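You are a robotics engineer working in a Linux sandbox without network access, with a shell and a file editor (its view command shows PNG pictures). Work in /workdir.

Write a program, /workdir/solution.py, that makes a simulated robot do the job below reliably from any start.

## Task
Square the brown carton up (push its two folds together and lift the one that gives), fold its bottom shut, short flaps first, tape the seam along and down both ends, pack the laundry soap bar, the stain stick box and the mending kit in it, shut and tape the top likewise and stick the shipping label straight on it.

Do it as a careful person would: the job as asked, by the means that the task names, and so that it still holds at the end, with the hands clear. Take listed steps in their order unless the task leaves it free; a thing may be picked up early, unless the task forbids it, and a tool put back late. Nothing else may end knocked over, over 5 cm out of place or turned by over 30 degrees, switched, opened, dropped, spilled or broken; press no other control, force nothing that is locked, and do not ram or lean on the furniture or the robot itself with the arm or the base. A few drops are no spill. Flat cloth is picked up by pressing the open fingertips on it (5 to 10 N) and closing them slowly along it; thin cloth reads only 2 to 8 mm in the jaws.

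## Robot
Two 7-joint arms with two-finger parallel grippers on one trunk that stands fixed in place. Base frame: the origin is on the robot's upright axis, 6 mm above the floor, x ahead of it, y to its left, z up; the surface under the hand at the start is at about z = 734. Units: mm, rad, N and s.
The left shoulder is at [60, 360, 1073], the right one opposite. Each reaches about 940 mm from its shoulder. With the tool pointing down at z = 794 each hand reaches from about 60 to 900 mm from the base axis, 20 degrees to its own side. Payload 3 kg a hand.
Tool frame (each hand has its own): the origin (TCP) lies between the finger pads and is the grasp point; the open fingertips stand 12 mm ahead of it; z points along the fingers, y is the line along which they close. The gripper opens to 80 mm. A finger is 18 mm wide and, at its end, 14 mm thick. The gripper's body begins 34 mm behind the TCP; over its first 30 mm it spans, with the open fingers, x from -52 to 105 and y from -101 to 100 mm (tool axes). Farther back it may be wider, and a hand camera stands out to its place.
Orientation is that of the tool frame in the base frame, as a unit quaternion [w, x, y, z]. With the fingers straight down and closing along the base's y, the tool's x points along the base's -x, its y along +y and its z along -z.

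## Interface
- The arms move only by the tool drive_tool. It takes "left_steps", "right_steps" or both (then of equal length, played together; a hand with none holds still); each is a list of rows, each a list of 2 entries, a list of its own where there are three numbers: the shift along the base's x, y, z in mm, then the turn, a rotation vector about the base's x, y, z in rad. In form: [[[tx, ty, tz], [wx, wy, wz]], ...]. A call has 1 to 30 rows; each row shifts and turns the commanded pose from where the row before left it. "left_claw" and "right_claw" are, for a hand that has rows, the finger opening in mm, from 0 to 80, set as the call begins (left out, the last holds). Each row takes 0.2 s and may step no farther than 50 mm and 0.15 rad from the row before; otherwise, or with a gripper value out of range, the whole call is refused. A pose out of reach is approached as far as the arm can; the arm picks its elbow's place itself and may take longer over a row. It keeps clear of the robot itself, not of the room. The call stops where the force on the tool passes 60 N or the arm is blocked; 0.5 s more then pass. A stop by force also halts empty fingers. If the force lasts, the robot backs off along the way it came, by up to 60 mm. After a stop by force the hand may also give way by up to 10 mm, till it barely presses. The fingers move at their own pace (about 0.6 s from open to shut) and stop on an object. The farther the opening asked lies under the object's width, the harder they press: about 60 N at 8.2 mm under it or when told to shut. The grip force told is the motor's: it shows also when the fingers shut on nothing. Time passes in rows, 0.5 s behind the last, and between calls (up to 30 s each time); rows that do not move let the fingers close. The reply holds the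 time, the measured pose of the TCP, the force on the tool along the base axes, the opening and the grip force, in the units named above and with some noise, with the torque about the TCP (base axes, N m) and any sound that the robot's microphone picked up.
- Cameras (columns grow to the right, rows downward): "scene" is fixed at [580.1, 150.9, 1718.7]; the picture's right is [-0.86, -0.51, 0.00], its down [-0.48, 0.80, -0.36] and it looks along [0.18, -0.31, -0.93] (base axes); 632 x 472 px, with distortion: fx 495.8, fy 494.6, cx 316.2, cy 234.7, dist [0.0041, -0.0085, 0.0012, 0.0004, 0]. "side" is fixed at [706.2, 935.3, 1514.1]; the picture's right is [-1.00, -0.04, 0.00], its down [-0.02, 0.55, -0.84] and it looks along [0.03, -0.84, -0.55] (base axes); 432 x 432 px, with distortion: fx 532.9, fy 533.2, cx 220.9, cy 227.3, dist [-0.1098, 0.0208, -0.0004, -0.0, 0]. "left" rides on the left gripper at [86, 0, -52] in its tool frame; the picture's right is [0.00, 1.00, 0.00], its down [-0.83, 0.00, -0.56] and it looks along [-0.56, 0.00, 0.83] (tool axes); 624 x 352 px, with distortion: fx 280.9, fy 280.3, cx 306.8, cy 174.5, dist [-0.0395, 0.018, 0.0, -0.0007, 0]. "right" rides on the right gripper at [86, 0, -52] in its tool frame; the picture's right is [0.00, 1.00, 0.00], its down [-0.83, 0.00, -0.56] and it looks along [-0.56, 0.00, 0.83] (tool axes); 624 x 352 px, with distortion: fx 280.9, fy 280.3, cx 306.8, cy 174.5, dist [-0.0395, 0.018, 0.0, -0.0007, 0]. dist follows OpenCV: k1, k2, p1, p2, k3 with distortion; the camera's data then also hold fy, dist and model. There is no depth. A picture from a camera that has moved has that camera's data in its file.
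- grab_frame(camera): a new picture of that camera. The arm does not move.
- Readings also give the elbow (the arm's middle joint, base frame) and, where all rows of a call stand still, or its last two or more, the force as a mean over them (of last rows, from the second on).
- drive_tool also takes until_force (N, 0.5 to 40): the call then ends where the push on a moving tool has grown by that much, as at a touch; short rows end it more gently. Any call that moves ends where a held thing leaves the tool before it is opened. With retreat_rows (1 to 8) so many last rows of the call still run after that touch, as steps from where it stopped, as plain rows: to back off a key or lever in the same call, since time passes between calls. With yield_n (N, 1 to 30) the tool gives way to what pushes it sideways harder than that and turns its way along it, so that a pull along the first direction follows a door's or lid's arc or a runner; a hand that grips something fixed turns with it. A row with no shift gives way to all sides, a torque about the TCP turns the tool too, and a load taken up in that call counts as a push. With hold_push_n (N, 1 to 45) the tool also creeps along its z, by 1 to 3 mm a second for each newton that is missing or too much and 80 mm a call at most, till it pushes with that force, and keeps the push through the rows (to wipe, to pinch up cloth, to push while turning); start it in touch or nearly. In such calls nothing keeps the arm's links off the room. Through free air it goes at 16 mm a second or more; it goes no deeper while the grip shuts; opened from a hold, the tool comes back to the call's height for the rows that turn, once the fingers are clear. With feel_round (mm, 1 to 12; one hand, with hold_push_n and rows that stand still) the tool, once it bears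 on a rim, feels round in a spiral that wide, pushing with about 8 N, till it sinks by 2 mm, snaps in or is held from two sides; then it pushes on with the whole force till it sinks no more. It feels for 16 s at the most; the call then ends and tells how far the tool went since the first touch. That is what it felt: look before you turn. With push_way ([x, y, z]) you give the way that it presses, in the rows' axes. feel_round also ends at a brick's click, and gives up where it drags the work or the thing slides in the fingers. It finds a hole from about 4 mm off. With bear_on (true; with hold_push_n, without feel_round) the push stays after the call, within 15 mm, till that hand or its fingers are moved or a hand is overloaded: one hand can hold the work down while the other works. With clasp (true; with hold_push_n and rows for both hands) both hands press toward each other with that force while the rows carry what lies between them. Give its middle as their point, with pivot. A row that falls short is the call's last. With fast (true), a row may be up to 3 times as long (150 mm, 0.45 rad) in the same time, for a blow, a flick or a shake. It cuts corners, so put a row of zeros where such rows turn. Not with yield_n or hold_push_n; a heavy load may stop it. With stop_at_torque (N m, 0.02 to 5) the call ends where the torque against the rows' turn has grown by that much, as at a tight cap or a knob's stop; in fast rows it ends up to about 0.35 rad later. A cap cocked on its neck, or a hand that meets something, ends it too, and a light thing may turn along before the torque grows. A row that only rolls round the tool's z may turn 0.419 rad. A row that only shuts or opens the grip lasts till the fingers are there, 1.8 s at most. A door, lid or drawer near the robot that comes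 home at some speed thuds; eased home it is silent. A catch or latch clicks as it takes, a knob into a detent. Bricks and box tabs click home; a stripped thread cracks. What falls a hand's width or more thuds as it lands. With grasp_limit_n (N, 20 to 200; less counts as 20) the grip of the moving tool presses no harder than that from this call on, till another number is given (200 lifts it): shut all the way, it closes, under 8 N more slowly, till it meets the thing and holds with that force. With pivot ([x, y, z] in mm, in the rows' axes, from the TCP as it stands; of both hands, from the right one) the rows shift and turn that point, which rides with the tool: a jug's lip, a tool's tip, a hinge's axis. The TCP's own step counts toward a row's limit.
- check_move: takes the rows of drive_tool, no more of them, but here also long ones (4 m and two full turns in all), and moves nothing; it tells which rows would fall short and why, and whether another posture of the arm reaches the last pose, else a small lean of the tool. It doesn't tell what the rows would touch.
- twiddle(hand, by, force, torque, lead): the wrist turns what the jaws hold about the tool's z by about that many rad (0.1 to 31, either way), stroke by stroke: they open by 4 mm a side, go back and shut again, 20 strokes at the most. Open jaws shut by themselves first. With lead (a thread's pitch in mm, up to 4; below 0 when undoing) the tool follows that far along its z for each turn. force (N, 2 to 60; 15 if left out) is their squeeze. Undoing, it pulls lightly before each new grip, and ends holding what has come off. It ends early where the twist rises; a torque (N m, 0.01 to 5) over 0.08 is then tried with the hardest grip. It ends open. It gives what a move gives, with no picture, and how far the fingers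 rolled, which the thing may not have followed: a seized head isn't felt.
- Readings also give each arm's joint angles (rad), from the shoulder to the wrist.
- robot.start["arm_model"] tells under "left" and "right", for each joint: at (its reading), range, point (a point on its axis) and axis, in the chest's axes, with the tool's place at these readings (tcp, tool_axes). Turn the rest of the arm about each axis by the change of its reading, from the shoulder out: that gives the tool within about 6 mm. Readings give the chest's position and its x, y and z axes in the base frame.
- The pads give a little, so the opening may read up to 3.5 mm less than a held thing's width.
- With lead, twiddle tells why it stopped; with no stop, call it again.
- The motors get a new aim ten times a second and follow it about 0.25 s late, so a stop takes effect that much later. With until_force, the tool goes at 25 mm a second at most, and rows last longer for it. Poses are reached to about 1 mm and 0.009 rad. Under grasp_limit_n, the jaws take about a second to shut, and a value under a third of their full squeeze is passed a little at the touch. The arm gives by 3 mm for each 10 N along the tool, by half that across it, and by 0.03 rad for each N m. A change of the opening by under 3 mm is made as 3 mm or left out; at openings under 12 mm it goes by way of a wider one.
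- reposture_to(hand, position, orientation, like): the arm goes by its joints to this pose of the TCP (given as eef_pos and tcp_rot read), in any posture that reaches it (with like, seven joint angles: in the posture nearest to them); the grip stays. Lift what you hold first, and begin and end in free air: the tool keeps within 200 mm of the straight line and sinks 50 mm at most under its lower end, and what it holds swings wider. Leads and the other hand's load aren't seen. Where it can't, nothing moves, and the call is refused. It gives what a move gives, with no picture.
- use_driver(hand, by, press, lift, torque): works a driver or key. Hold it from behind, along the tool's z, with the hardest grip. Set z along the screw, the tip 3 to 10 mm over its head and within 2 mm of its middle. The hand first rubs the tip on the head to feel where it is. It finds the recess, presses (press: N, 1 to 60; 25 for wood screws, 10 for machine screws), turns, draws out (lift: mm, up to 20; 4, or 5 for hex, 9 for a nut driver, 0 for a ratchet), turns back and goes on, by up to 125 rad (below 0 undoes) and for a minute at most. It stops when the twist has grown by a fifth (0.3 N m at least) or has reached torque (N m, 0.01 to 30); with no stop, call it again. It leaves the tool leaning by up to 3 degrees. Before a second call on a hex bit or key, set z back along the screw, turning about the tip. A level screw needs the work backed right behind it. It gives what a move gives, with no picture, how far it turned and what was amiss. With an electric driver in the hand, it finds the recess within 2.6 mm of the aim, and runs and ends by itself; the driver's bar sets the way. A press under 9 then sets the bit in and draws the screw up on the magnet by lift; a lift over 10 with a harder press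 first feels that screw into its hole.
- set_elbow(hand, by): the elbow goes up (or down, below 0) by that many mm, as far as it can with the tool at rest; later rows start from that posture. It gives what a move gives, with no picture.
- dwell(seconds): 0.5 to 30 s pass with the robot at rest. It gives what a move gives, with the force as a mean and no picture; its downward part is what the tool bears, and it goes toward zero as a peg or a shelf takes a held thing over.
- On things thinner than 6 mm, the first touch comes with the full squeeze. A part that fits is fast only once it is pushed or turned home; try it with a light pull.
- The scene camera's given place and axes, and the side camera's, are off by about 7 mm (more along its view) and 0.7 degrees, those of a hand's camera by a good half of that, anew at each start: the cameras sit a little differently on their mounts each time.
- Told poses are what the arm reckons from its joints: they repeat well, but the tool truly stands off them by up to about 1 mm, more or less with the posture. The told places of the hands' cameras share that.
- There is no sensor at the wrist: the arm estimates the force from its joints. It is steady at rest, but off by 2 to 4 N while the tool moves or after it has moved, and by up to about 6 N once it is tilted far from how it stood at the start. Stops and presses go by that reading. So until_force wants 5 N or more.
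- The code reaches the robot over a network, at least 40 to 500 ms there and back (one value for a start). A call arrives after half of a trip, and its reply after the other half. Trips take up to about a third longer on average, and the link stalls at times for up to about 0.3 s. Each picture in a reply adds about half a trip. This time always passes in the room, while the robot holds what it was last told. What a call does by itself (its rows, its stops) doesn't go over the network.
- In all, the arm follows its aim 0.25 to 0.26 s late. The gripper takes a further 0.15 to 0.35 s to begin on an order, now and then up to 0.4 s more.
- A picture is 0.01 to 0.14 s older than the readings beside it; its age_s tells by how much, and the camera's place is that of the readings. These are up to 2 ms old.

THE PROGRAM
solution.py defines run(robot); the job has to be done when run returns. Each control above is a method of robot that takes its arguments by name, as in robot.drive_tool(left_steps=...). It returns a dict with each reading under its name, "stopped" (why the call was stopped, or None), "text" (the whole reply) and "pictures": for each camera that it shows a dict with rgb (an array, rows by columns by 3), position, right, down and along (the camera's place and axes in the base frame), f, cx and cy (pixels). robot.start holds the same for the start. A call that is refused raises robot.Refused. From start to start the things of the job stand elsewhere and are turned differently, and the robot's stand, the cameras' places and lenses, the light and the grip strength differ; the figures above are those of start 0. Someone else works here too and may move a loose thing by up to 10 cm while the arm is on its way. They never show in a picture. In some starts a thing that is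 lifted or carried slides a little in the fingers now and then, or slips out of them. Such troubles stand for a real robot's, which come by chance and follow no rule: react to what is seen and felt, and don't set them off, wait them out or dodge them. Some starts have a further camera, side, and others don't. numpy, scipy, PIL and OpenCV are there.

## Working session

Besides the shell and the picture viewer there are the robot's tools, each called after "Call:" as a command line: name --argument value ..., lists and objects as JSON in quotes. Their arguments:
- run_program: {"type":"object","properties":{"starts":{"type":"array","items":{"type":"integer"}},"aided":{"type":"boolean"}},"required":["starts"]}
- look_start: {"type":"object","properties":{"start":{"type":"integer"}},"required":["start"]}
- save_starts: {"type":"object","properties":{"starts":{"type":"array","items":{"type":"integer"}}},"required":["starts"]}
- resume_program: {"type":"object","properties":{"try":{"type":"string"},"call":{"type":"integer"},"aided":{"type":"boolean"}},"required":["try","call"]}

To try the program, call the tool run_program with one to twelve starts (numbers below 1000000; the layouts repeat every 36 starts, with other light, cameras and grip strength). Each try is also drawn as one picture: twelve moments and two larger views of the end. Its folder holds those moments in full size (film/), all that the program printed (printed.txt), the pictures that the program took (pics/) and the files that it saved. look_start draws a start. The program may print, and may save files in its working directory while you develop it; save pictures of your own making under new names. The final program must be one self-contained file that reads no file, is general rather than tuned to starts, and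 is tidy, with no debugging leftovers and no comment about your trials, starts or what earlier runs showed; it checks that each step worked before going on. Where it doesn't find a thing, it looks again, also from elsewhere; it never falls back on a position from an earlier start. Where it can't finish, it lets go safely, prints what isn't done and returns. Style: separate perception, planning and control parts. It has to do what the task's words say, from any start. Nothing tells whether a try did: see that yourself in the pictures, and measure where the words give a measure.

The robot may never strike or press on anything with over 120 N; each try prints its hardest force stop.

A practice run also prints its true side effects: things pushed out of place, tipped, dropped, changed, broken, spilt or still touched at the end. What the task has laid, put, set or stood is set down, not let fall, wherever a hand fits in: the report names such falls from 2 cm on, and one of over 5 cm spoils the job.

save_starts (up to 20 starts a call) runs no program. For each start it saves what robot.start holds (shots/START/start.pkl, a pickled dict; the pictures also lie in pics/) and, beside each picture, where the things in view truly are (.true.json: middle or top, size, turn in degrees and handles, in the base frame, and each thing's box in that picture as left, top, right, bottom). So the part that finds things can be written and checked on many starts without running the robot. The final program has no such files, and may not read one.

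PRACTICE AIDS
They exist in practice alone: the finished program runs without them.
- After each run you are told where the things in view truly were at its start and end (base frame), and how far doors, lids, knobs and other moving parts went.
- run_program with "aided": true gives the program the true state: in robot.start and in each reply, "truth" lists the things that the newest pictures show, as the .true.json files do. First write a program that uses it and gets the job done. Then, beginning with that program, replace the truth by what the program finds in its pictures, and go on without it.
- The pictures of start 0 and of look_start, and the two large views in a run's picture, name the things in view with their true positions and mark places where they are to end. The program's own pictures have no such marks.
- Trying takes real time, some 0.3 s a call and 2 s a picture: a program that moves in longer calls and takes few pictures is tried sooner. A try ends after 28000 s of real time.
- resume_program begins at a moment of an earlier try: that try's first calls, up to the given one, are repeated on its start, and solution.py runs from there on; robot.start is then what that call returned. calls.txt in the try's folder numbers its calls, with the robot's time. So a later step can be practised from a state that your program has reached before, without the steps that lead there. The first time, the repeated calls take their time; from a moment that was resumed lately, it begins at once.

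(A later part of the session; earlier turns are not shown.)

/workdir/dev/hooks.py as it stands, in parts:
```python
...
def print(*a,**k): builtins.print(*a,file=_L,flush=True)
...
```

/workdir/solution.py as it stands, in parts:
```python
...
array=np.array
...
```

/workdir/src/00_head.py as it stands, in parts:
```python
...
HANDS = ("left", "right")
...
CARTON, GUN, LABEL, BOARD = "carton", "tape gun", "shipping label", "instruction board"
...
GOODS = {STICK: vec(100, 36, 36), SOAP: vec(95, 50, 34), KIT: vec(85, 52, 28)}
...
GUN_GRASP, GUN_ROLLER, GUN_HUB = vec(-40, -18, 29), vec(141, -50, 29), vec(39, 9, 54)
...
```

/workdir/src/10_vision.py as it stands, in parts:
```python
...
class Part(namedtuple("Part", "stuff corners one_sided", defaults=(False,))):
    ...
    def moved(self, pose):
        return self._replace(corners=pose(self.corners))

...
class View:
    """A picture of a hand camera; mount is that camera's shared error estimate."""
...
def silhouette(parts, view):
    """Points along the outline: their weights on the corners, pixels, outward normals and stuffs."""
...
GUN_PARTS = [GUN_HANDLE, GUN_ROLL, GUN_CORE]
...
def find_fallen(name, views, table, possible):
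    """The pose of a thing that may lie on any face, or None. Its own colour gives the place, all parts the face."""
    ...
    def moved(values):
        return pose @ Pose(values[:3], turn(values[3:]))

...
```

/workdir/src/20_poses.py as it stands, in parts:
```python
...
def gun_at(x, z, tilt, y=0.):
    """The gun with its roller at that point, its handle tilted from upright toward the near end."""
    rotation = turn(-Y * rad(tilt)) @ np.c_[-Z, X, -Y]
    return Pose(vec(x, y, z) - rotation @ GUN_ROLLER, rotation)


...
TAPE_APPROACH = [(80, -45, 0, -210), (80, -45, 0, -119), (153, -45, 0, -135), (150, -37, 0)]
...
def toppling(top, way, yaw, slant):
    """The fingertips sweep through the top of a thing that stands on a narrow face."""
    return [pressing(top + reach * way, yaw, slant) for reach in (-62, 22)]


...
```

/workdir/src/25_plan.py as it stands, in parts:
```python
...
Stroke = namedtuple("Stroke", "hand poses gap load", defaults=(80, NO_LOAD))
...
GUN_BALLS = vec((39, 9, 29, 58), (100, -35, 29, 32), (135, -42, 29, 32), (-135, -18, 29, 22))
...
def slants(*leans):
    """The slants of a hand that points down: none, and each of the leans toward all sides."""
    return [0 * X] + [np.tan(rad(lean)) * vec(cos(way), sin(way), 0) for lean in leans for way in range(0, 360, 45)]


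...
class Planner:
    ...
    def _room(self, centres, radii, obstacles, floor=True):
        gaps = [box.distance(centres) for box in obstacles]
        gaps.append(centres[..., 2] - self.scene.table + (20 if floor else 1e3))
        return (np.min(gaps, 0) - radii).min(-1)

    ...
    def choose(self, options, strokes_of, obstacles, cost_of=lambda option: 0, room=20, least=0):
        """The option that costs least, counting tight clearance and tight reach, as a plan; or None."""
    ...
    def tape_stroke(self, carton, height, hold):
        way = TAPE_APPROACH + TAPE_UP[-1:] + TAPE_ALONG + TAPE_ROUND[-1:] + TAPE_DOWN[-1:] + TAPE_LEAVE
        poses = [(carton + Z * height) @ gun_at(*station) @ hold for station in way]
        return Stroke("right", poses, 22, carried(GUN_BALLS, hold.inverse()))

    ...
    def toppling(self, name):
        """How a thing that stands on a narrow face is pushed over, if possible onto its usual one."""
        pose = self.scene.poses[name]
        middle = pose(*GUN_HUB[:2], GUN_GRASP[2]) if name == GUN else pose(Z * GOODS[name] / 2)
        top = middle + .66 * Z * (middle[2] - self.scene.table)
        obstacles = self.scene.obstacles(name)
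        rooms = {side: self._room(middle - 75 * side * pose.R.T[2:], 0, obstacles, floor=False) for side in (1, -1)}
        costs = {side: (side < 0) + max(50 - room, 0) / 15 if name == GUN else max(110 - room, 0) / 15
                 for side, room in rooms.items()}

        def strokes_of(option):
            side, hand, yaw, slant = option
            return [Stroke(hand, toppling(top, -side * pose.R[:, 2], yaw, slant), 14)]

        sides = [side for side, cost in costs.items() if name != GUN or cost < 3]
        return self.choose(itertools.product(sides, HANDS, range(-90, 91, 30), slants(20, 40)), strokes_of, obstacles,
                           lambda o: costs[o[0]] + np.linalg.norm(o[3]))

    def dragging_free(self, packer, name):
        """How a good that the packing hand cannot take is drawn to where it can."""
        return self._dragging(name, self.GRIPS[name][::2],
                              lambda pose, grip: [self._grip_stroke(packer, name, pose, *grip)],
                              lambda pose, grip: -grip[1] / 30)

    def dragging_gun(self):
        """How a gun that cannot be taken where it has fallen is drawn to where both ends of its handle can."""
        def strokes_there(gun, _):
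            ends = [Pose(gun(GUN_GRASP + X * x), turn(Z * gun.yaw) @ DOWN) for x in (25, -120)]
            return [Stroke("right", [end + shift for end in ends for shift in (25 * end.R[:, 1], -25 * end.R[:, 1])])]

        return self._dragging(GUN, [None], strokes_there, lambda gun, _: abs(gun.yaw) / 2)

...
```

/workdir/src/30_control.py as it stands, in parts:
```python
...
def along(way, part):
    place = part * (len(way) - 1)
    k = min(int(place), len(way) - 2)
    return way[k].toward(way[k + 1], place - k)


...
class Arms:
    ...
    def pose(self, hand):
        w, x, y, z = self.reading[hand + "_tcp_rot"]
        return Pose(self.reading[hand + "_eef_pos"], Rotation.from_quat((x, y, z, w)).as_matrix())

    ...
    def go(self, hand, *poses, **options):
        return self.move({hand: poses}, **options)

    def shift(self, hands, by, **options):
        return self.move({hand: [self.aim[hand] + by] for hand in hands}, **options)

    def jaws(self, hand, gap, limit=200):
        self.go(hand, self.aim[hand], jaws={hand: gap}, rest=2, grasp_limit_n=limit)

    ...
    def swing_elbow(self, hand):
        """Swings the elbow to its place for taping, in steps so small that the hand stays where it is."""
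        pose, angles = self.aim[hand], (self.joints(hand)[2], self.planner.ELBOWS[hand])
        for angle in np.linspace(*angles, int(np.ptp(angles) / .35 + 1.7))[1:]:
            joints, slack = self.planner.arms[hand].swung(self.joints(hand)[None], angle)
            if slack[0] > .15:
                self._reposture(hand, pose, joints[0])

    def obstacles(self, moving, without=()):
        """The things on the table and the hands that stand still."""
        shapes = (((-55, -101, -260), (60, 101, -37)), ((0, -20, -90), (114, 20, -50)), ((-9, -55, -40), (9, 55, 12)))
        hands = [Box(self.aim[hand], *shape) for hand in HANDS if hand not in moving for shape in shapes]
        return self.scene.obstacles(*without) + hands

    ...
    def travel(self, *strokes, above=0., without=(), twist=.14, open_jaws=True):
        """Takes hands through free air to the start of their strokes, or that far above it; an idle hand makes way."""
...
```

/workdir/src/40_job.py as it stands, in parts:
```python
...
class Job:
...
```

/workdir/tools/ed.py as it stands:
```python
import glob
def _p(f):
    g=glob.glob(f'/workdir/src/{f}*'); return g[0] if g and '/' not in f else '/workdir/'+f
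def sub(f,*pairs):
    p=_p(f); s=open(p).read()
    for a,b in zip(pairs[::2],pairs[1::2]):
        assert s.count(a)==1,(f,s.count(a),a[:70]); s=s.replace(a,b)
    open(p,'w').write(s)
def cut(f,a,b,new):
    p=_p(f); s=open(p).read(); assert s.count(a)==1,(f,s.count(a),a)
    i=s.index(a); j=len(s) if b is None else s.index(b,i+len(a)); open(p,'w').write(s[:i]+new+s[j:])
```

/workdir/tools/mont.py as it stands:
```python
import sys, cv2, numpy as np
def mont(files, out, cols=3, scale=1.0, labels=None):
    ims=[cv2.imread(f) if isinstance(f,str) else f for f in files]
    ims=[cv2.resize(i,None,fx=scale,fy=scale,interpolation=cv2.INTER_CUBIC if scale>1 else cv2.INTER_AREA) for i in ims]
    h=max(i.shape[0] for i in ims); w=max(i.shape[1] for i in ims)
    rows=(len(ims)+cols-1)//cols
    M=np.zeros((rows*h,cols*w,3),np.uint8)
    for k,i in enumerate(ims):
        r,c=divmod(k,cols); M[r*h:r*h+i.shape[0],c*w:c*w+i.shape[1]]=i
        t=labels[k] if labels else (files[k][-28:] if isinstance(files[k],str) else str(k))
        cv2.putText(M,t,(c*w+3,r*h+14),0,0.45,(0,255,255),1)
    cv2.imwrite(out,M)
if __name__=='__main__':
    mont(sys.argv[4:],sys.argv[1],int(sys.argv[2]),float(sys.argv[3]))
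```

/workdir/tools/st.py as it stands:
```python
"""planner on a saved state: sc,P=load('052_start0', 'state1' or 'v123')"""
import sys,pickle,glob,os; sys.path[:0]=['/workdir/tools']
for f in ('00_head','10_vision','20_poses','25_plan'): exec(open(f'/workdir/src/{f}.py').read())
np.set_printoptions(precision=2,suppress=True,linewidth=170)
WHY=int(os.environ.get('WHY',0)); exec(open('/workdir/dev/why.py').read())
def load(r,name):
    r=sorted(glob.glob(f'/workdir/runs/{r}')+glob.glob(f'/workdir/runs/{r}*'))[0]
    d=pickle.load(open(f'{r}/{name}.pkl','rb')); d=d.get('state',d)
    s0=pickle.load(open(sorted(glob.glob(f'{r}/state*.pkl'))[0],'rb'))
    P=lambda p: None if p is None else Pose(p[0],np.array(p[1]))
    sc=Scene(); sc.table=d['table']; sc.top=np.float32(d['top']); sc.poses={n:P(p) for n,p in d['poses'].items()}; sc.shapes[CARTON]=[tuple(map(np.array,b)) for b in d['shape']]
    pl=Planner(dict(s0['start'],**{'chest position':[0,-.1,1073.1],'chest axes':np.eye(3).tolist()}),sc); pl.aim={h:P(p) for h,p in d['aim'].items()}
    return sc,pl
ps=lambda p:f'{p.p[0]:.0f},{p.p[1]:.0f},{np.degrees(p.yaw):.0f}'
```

```bash
cd /workdir && cat > tools/fv.py <<'EOF'
"""views from a final-build run's pics, with the state of a dev run"""
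from st import *
import json
from mont import mont
def fview(run,name,st,gap=80):
    d=json.load(open(f'/workdir/runs/{run}/pics/{name}.json')); d['rgb']=cv2.imread(f'/workdir/runs/{run}/pics/{name}.png')[:,:,::-1]
    h=name.split('_')[1]
    return View(d,np.array(st['mounts'][h]),gap,np.array(st['chroma'][h]))
def draw(v,models):
    im=np.uint8(np.clip(v.raw*255,0,255))[:,:,::-1].copy()
    for parts in models:
        w,s,n,st=silhouette(parts,v)
        for p in s: cv2.circle(im,tuple(np.int32(p*8)),6,(0,0,255),-1,cv2.LINE_AA,3)
    return im
EOF
cat > /tmp/a.py <<'EOF'
from fv import *
st=pickle.load(open('/workdir/runs/111_start2048/state5.pkl','rb'))
sc,P=load('111_start2048','state5')
print({n:ps(p) for n,p in sc.poses.items()},sc.table)
ims=[]
for names in (('199','202','205'),('212','215','218'),('223','226','229')):
    V=[fview('110_start2048',n+'_right',st) for n in names]
    g1=find_fallen(GUN,V[:1],sc.table,sc.in_the_open)
    g=find_fallen(GUN,V,sc.table,sc.in_the_open)
    print(g1 and ps(g1), g and (g.p,g.R))
    if g:
        sc.poses[GUN]=g; t=P.toppling(GUN); print(t and t.option, t and [p.p for p in t.strokes[0].poses])
    ims.append(np.hstack([draw(v,[[p.moved(g) for p in GUN_PARTS]] if g else []) for v in V]))
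cv2.imwrite('/workdir/v/a.png',cv2.resize(np.vstack(ims),None,fx=.8,fy=.8))
EOF
./py /tmp/a.py; sed -n '25,36p;133,250p' src/10_vision.py
```

```text
{'instruction board': '997,-180,-6', 'tape gun': '727,-504,8', 'shipping label': '873,177,-30', 'stain stick box': '614,232,37', 'laundry soap bar': '587,95,59', 'mending kit': '720,127,70', 'carton': '704,-115,-17'} 741.3615933853479
1002,-422,-51 (array([ 957.13, -342.01,  789.11]), array([[-0.44, -0.17, -0.88],
       [ 0.82,  0.32, -0.47],
       [ 0.36, -0.93,  0.  ]]))
(1, 'right', 60, array([0.84, 0.  , 0.  ])) [array([ 850.49, -350.09,  839.06]), array([ 924.51, -310.39,  839.06])]
946,-344,108 None
None None
class Part(namedtuple("Part", "stuff corners one_sided", defaults=(False,))):
    """A convex piece of a model. A one-sided one is flat, and shows from where its corners run anticlockwise."""

    def moved(self, pose):
        return self._replace(corners=pose(self.corners))

    def faces(self, view):
        a, b, c = self.corners[:3]
        return not self.one_sided or np.cross(b - a, c - b) @ (view.told.p - a) > 0


def table_chroma(rgb):


def coverage(parts, views):
    """The evidence inside the parts' silhouettes, summed over the views."""
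    total = 0.
    for view, stuff in itertools.product(views, {part.stuff for part in parts}):
        image = view.evidence(stuff)
        outlines = [view.project(part.corners) for part in parts if part.stuff == stuff and part.faces(view)]
        low = np.clip(np.vstack(outlines).min(0), 0, image.shape[::-1]).astype(int)
        high = np.clip(np.vstack(outlines).max(0) + 1, 0, image.shape[::-1]).astype(int)
        window = image[low[1]:high[1], low[0]:high[0]]
        if window.size:
            mask = np.zeros(window.shape, np.uint8)
            for outline in outlines:
                cv2.fillConvexPoly(mask, cv2.convexHull(np.int32(8 * (outline - low))), 1, shift=3)
            total += cv2.mean(window, mask)[0] * cv2.countNonZero(mask)
    return total


def search(model, guesses, steps, views):
    """The model's values that cover the most evidence, climbing from the best guesses."""
    def score(values):
        return coverage(model(values), views)

    def climb(values):
        best = score(values)
        for scale in (1, .5, .25):
            moves = [sign * scale * move for move in np.diag(steps) if move.any() for sign in (1, -1)]
            for _ in range(20):
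                scores = [score(values + move) for move in moves]
                if max(scores) <= best:
                    break
                values, best = values + moves[int(np.argmax(scores))], max(scores)
        return values

    return max(map(climb, sorted(np.array(guesses, float), key=score, reverse=True)[:4]), key=score)


def silhouette(parts, view):
    """Points along the outline: their weights on the corners, pixels, outward normals and stuffs."""
    pixels = [view.project(part.corners) for part in parts]
    hulls = [cv2.convexHull(np.float32(p), returnPoints=False).ravel() for p in pixels]
    corners = np.vstack([part.corners for part in parts])
    pick = np.split(np.eye(len(corners)), np.cumsum([len(p) for p in pixels])[:-1])
    weights, ways, stuffs = [], [], []
    covered = {part.stuff: np.zeros(view.seen.shape, np.uint8) for part in parts}
    for part, spots, hull, rows in zip(parts, pixels, hulls, pick):
        if not part.faces(view):
            continue
        first = len(weights)
        for a, b in zip(hull, np.roll(hull, -1)):
            count = int(np.clip(np.linalg.norm(spots[b] - spots[a]) / 5, 1, 60))
            for t in (np.arange(count) + .5) / count:
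                weights.append((1 - t) * rows[a] + t * rows[b])
                ways.append(unit(part.corners[b] - part.corners[a]))
                stuffs.append(part.stuff)
        outline = view.project(np.array(weights[first:]) @ corners)
        cv2.fillPoly(covered[part.stuff], [np.int32(8 * outline)], 1, shift=3)
    weights, stuffs = np.array(weights), np.array(stuffs)
    spots = view.project(weights @ corners)
    normals = (view.project(weights @ corners + ways) - spots) @ [[0, -1], [1, 0]]
    normals /= np.linalg.norm(normals, axis=1, keepdims=True) + 1e-9
    keep = sample(view.seen, spots[:, None] + vec(-4, 4)[:, None] * normals[:, None]).min(1) > .99
    for stuff, mask in covered.items():
        keep &= (stuffs != stuff) | (sample(mask, spots + 2.5 * normals) < .01)
    return weights[keep], spots[keep], normals[keep], stuffs[keep]


def find_edges(view, spots, normals, stuffs, reach):
    """Where the stuff ends along each normal, and whether it does so within reach pixels."""
    offsets = np.arange(-reach - 3.5, reach + 4)
    lines = spots[:, None] + offsets[:, None] * normals[:, None]
    profiles = np.zeros(lines.shape[:2])
    for stuff in set(stuffs):
        profiles[stuffs == stuff] = sample(view.evidence(stuff), lines[stuffs == stuff])
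    drops = np.lib.stride_tricks.sliding_window_view(profiles, 8, 1) @ vec(1, 1, 1, 1, -1, -1, -1, -1) / 4
    places = np.arange(-reach, reach + 1)
    best = np.argmax(drops - .2 * np.abs(places) / reach, 1)
    rough = spots + places[best, None] * normals
    colours = sample(view.raw, rough[:, None] + np.linspace(-2.5, 2.5, 21)[:, None] * normals[:, None])
    change = colours[:, :1] - colours[:, -1:]
    inside = np.sum((colours - colours[:, -1:]) * change, 2) / (np.sum(change ** 2, 2) + 1e-6)
    fine = 5.25 * (np.clip(inside, 0, 1).mean(1) - .5)
    return rough + fine[:, None] * normals, drops[np.arange(len(best)), best] > .7


def fit(model, values, spreads, views, reaches=(9, 5, 3)):
    """Fits the model's outline to the edges seen; spreads say how well the values are known."""
    prior = values = np.array(values, float)
    for reach in reaches:
        matches, total = [], 0
        for view in views:
            weights, spots, normals, stuffs = silhouette(model(values), view)
            total += len(spots)
            if len(spots):
                edges, found = find_edges(view, spots, normals, stuffs, reach)
                matches.append((view, weights[found], edges[found], normals[found]))

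        def misfit(scaled):
            corners = np.vstack([part.corners for part in model(prior + scaled * spreads)])
            gaps = [np.sum((view.project(w @ corners) - e) * n, 1) for view, w, e, n in matches]
            return np.concatenate([scaled] + [np.sign(gap) * np.sqrt(np.log1p(gap ** 2)) for gap in gaps])

        solved = least_squares(misfit, (values - prior) / spreads, max_nfev=25)
        values = prior + solved.x * spreads
    close = int(np.sum(np.abs(solved.fun[len(values):]) < 1.2))
    return Fit(values, close / max(total, 1), close)


def placed(parts, values, table):
    pose = flat(values[0], values[1], table, values[2])
    return [part.moved(pose) for part in parts]


def good_parts(name):
    length, width, height = GOODS[name]
    return [Part(name, block((-length / 2, length / 2), (-width / 2, width / 2), (0, height)))]
```

View /workdir/v/a.png

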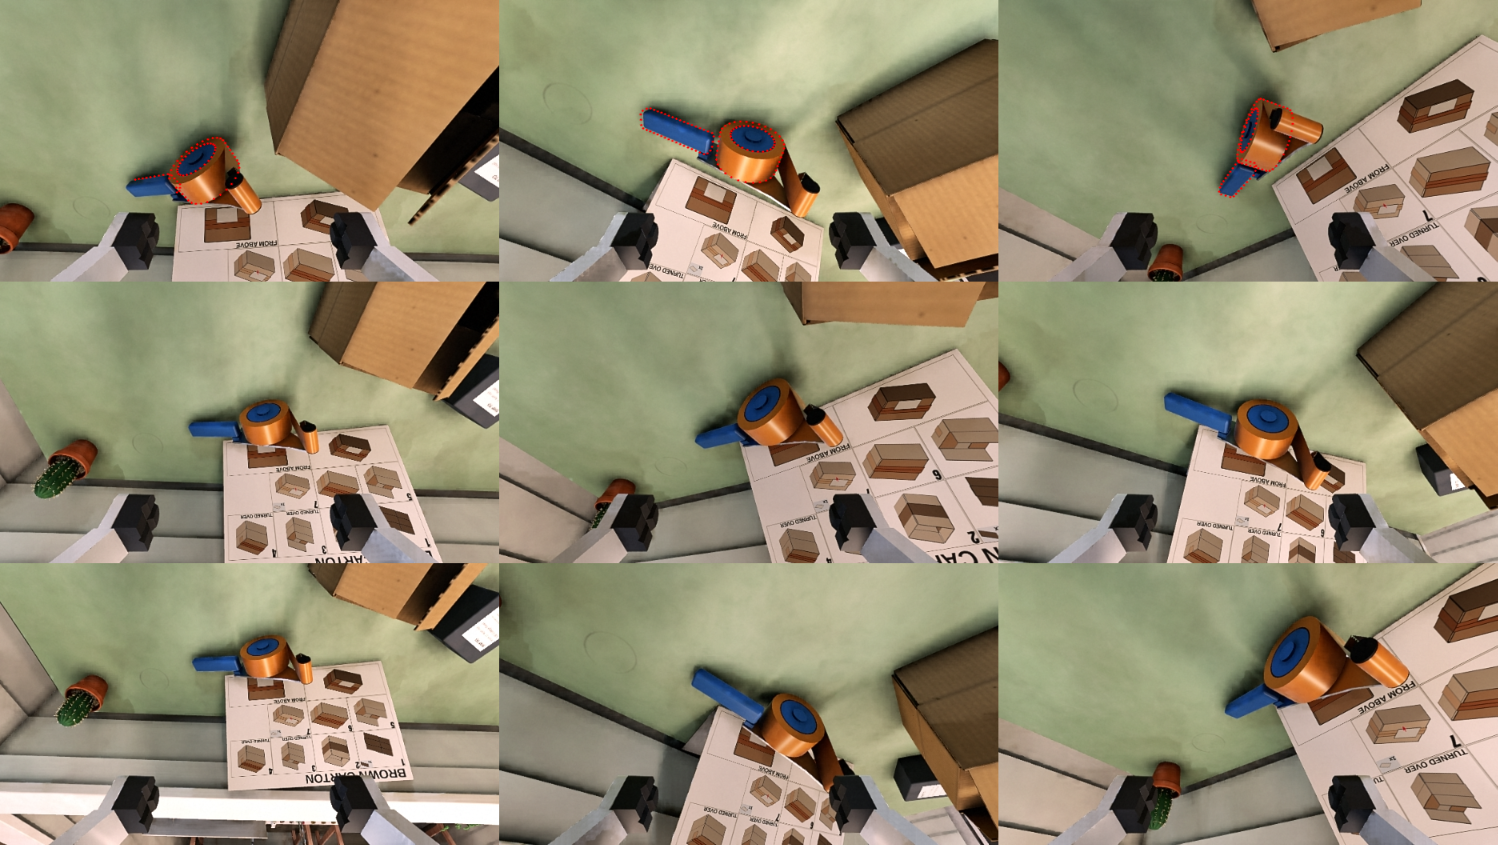

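```bash
cd /workdir && cat > /tmp/t5.py <<'EOF'
from ed import *
sub('25_plan',
'''        rooms = {side: self._room(middle - 75 * side * pose.R.T[2:], 0, obstacles, floor=False) for side in (1, -1)}
''','''        points = pose(GUN_BALLS[:, :3]) if name == GUN else middle[None]
        rooms = {side: self._room(points - 75 * side * pose.R[:, 2], 0, obstacles, floor=False) for side in (1, -1)}
''')
EOF
./py /tmp/t5.py; cat > /tmp/a.py <<'EOF'
from fv import *
import time
st=pickle.load(open('/workdir/runs/111_start2048/state5.pkl','rb'))
sc,P=load('111_start2048','state5')
V=[fview('110_start2048',n+'_right',st) for n in ('199','202','205')]
g=find_fallen(GUN,V,sc.table,sc.in_the_open); sc.poses[GUN]=g
print(g(GUN_BALLS[:,:3]))
for s in (1,-1): print(s,[P._room(p[None]-75*s*g.R[:,2],0,sc.obstacles(GUN),False) for p in g(GUN_BALLS[:,:3])])
t=P.toppling(GUN); print(t and t.option, t and [p.p for p in t.strokes[0].poses])
t0=time.time(); t=P.dragging_gun(); print(t and ps(t.option[0]), t and [(p.p,p.R[:,2]) for p in t.strokes[0].poses],time.time()-t0)
EOF
./py /tmp/a.py; cat dev/why.py | head -30
```

```text
[[ 912.84 -320.79  794.68]
 [ 893.38 -284.5   857.62]
 [ 879.12 -257.91  876.7 ]
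 [ 994.19 -472.47  757.53]]
1 [np.float64(27.14821811963865), np.float64(73.141692308835), np.float64(96.27390203299625), np.float64(8.754480265001177)]
-1 [np.float64(129.80050718332075), np.float64(88.85489994300484), np.float64(59.06738981321671), np.float64(100.55513269016633)]
(1, 'right', 60, array([0.84, 0.  , 0.  ])) [array([ 850.49, -350.09,  839.06]), array([ 924.51, -310.39,  839.06])]
None None 3.001964807510376
_choose=Planner.choose
def choose_why(self,options,strokes_of,obstacles,cost_of=lambda o:0,**kw):
    options=list(options); r=_choose(self,options,strokes_of,obstacles,cost_of,**kw)
    if (r is None and WHY) or WHY>1:
        import sys
        ok=[o for o in options if np.isfinite(cost_of(o))] if r is None else [r.option]
        print('   WHY',sys._getframe(1).f_code.co_name,len(ok),'of',len(options))
        if ok:
            ok=ok[::max(1,len(ok)//300)]; S=[strokes_of(o) for o in ok]; cols=[]; Q=[]
            for same in zip(*S):
                s=same[0]; p,R=stacked([x.poses for x in same]); ro=self._hand_room(s,p,R,obstacles); m=np.ones(len(p)); w=np.full(ro.shape,99.); q=None
                if s.hand: q,m=self.arms[s.hand].follow(p,R); w=self._room(self.arms[s.hand].wrist_balls(q),56,obstacles)
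                cols.append((ro,m,w,q,s.hand))
            k=np.argmax(np.min([np.minimum(np.minimum(c[0].min(1),c[2].min(1))/20,c[1]/.4) for c in cols],0))
            for ro,m,w,q,h in cols:
                t=''
                if h:
                    a=self.arms[h]; sl=np.minimum(q[k]-a.low-(0,0,0,.5,0,0,0),a.high-q[k]); i,j=np.unravel_index(sl.argmin(),sl.shape); t=f'slack {m[k]:.2f} pose{i} j{j+1} q={np.round(q[k,i],2)} wrist {w[k].min():.0f}@{w[k].argmin()}'
                print(f'      {h} room {ro[k].min():.0f}@{ro[k].argmin()}',t)
    return r
Planner.choose=choose_why
```

```bash
cd /workdir && cat > /tmp/t5.py <<'EOF'
from ed import *
cut('25_plan','''        middle = pose(*GUN_HUB[:2], GUN_GRASP[2]) if name == GUN''','''    def dragging_free(''','''        middles = pose(GUN_BALLS[:, :3] if name == GUN else [Z * GOODS[name] / 2])
        heights = middles[:, 2:] - self.scene.table
        tops = [middles[0] + .66 * Z * heights[0]] + [middle for middle in middles[1:] if middle[2] > middles[0, 2] + 25]
        obstacles = self.scene.obstacles(name)

        def landing_cost(side):
            if name != GUN:
                return max(110 - self._room(middles - 75 * side * pose.R[:, 2], 0, obstacles, floor=False), 0) / 15
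            landed = middles - (heights + 29) * side * pose.R[:, 2] - (heights - 29) * Z
            return (side < 0) + max(-self._room(landed, GUN_BALLS[:, 3] - 15, obstacles, floor=False), 0) / 15

        def strokes_of(option):
            side, spot, hand, yaw, slant = option
            return [Stroke(hand, toppling(tops[spot], -side * pose.R[:, 2], yaw, slant), 14)]

        costs = {side: cost for side in (1, -1) if (cost := landing_cost(side)) < 3 or name != GUN}
        options = itertools.product(costs, range(len(tops)), HANDS, range(-90, 91, 30), slants(20, 40))
        return self.choose(options, strokes_of, obstacles, lambda o: costs[o[0]] + .4 * o[1] + np.linalg.norm(o[4]))

''')
EOF
./py /tmp/t5.py; sed -n '/def toppling(self/,/def dragging_free/p' src/25_plan.py | tail -8; cat >> /tmp/a.py <<'EOF'
m=g(GUN_BALLS[:,:3]); h=m[:,2:]-sc.table
for s in (1,-1):
    L=m-(h+29)*s*g.R[:,2]-(h-29)*Z
    print(s,L,[P._room(p[None],r-15,sc.obstacles(GUN),False) for p,r in zip(L,GUN_BALLS[:,3])])
EOF
WHY=1 ./py /tmp/a.py
```

```text
            side, spot, hand, yaw, slant = option
            return [Stroke(hand, toppling(tops[spot], -side * pose.R[:, 2], yaw, slant), 14)]

        costs = {side: cost for side in (1, -1) if (cost := landing_cost(side)) < 3 or name != GUN}
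        options = itertools.product(costs, range(len(tops)), HANDS, range(-90, 91, 30), slants(20, 40))
        return self.choose(options, strokes_of, obstacles, lambda o: costs[o[0]] + .4 * o[1] + np.linalg.norm(o[4]))

    def dragging_free(self, packer, name):
[[ 912.84 -320.79  794.68]
 [ 893.38 -284.5   857.62]
 [ 879.12 -257.91  876.7 ]
 [ 994.19 -472.47  757.53]]
1 [np.float64(27.14821811963865), np.float64(73.141692308835), np.float64(96.27390203299625), np.float64(8.754480265001177)]
-1 [np.float64(129.80050718332075), np.float64(88.85489994300484), np.float64(59.06738981321671), np.float64(100.55513269016633)]
(1, 0, 'right', 60, array([0.84, 0.  , 0.  ])) [array([ 850.49, -350.09,  839.06]), array([ 924.51, -310.39,  839.06])]
   WHY _dragging 324 of 324
      left room 13@1 slack -1.00 pose0 j4 q=[ 0.67  1.5   0.03  0.17 -0.04  1.31 -2.48] wrist 21@1
   WHY _dragging 324 of 324
      left room 12@2 slack -1.00 pose0 j4 q=[ 0.67  1.5   0.03  0.17 -0.04  1.31 -2.48] wrist 20@1
   WHY _dragging 324 of 324
      left room 13@1 slack -1.00 pose0 j4 q=[ 0.67  1.5   0.03  0.17 -0.04  1.31 -2.48] wrist 21@1
   WHY _dragging 324 of 324
      left room 12@2 slack -1.00 pose0 j4 q=[ 0.67  1.5   0.03  0.17 -0.04  1.31 -2.48] wrist 20@1
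None None 4.312176465988159
1 [[ 985.38 -281.88  770.36]
 [1021.38 -215.84  770.36]
 [1023.94 -180.24  770.36]
 [1034.   -451.12  770.36]] [np.float64(-30.91465529841083), np.float64(-31.330715342206183), np.float64(-30.147490267412884), np.float64(18.596366893912602)]
-1 [[ 840.3  -359.7   770.36]
 [ 765.37 -353.15  770.36]
 [ 734.3  -335.59  770.36]
 [ 954.39 -493.82  770.36]] [np.float64(87.64941631606442), np.float64(103.16407652346459), np.float64(95.5760694863776), np.float64(72.04268020000855)]
```

```bash
cd /workdir && ./py -c "
from ed import *
sub('25_plan','GUN_BALLS[:, 3] - 15, obstacles, floor=False), 0) / 15','GUN_BALLS[:, 3] - 15, obstacles, floor=False), 0) / 7')
"; WHY=1 ./py /tmp/a.py | sed -n '7,10p'; ./py -c "
from ed import *
sub('25_plan','range(-90, 91, 30), slants(20, 40))','range(-90, 91, 30), slants(20, 40, 55))')
";  WHY=2 ./py /tmp/a.py | sed -n '7,10p'
```

```text
(-1, 2, 'right', 90, array([0.59, 0.59, 0.  ])) [array([ 928.3 , -234.06,  885.89]), array([ 854.28, -273.77,  885.89])]
   WHY _dragging 324 of 324
      left room 13@1 slack -1.00 pose0 j4 q=[ 0.67  1.5   0.03  0.17 -0.04  1.31 -2.48] wrist 21@1
   WHY _dragging 324 of 324
   WHY toppling 1 of 1050
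      right room 21@1 slack 0.26 pose0 j4 q=[-0.07  1.25  0.29  0.87  0.9   0.52  0.18] wrist 24@0
(-1, 1, 'right', -60, array([1.01, 1.01, 0.  ])) [array([ 941.06, -262.14,  864.5 ]), array([ 867.04, -301.85,  864.5 ])]
   WHY _dragging 1 of 216
```

```bash
cd /workdir && ./py -c "
from ed import *
sub('25_plan','slants(20, 40, 55))','slants(20, 40))')
"; cat > dev/drop.py <<'EOF'

_rt=Job.run_tape
def _drop(self,height,hold):
    Job.run_tape=_rt
    arms,top=self.arms,self.carton+Z*height
    rng=np.random.default_rng(int(self.scene.table*1000))
    arms.shift(["right"], 90 * Z, step=20); arms.swing_elbow("right")
    arms.travel(self.planner.tape_stroke(self.carton, height, hold), without=[GUN], twist=.11, open_jaws=False)
    way=[top@gun_at(*s)@hold for s in TAPE_APPROACH]; part=rng.uniform(0,.95)
    arms.go("right",*way[:int(part*3)+1],along(way,part),step=25)
    print('DROP',part); arms.jaws("right",40); arms.jaws("right",0)
Job.run_tape=_drop
EOF
./build last=5 extra=dev/drop.py; awk 'length>120 {print FILENAME, FNR, length}' src/*.py
```

```text
src/25_plan.py 630 121
```

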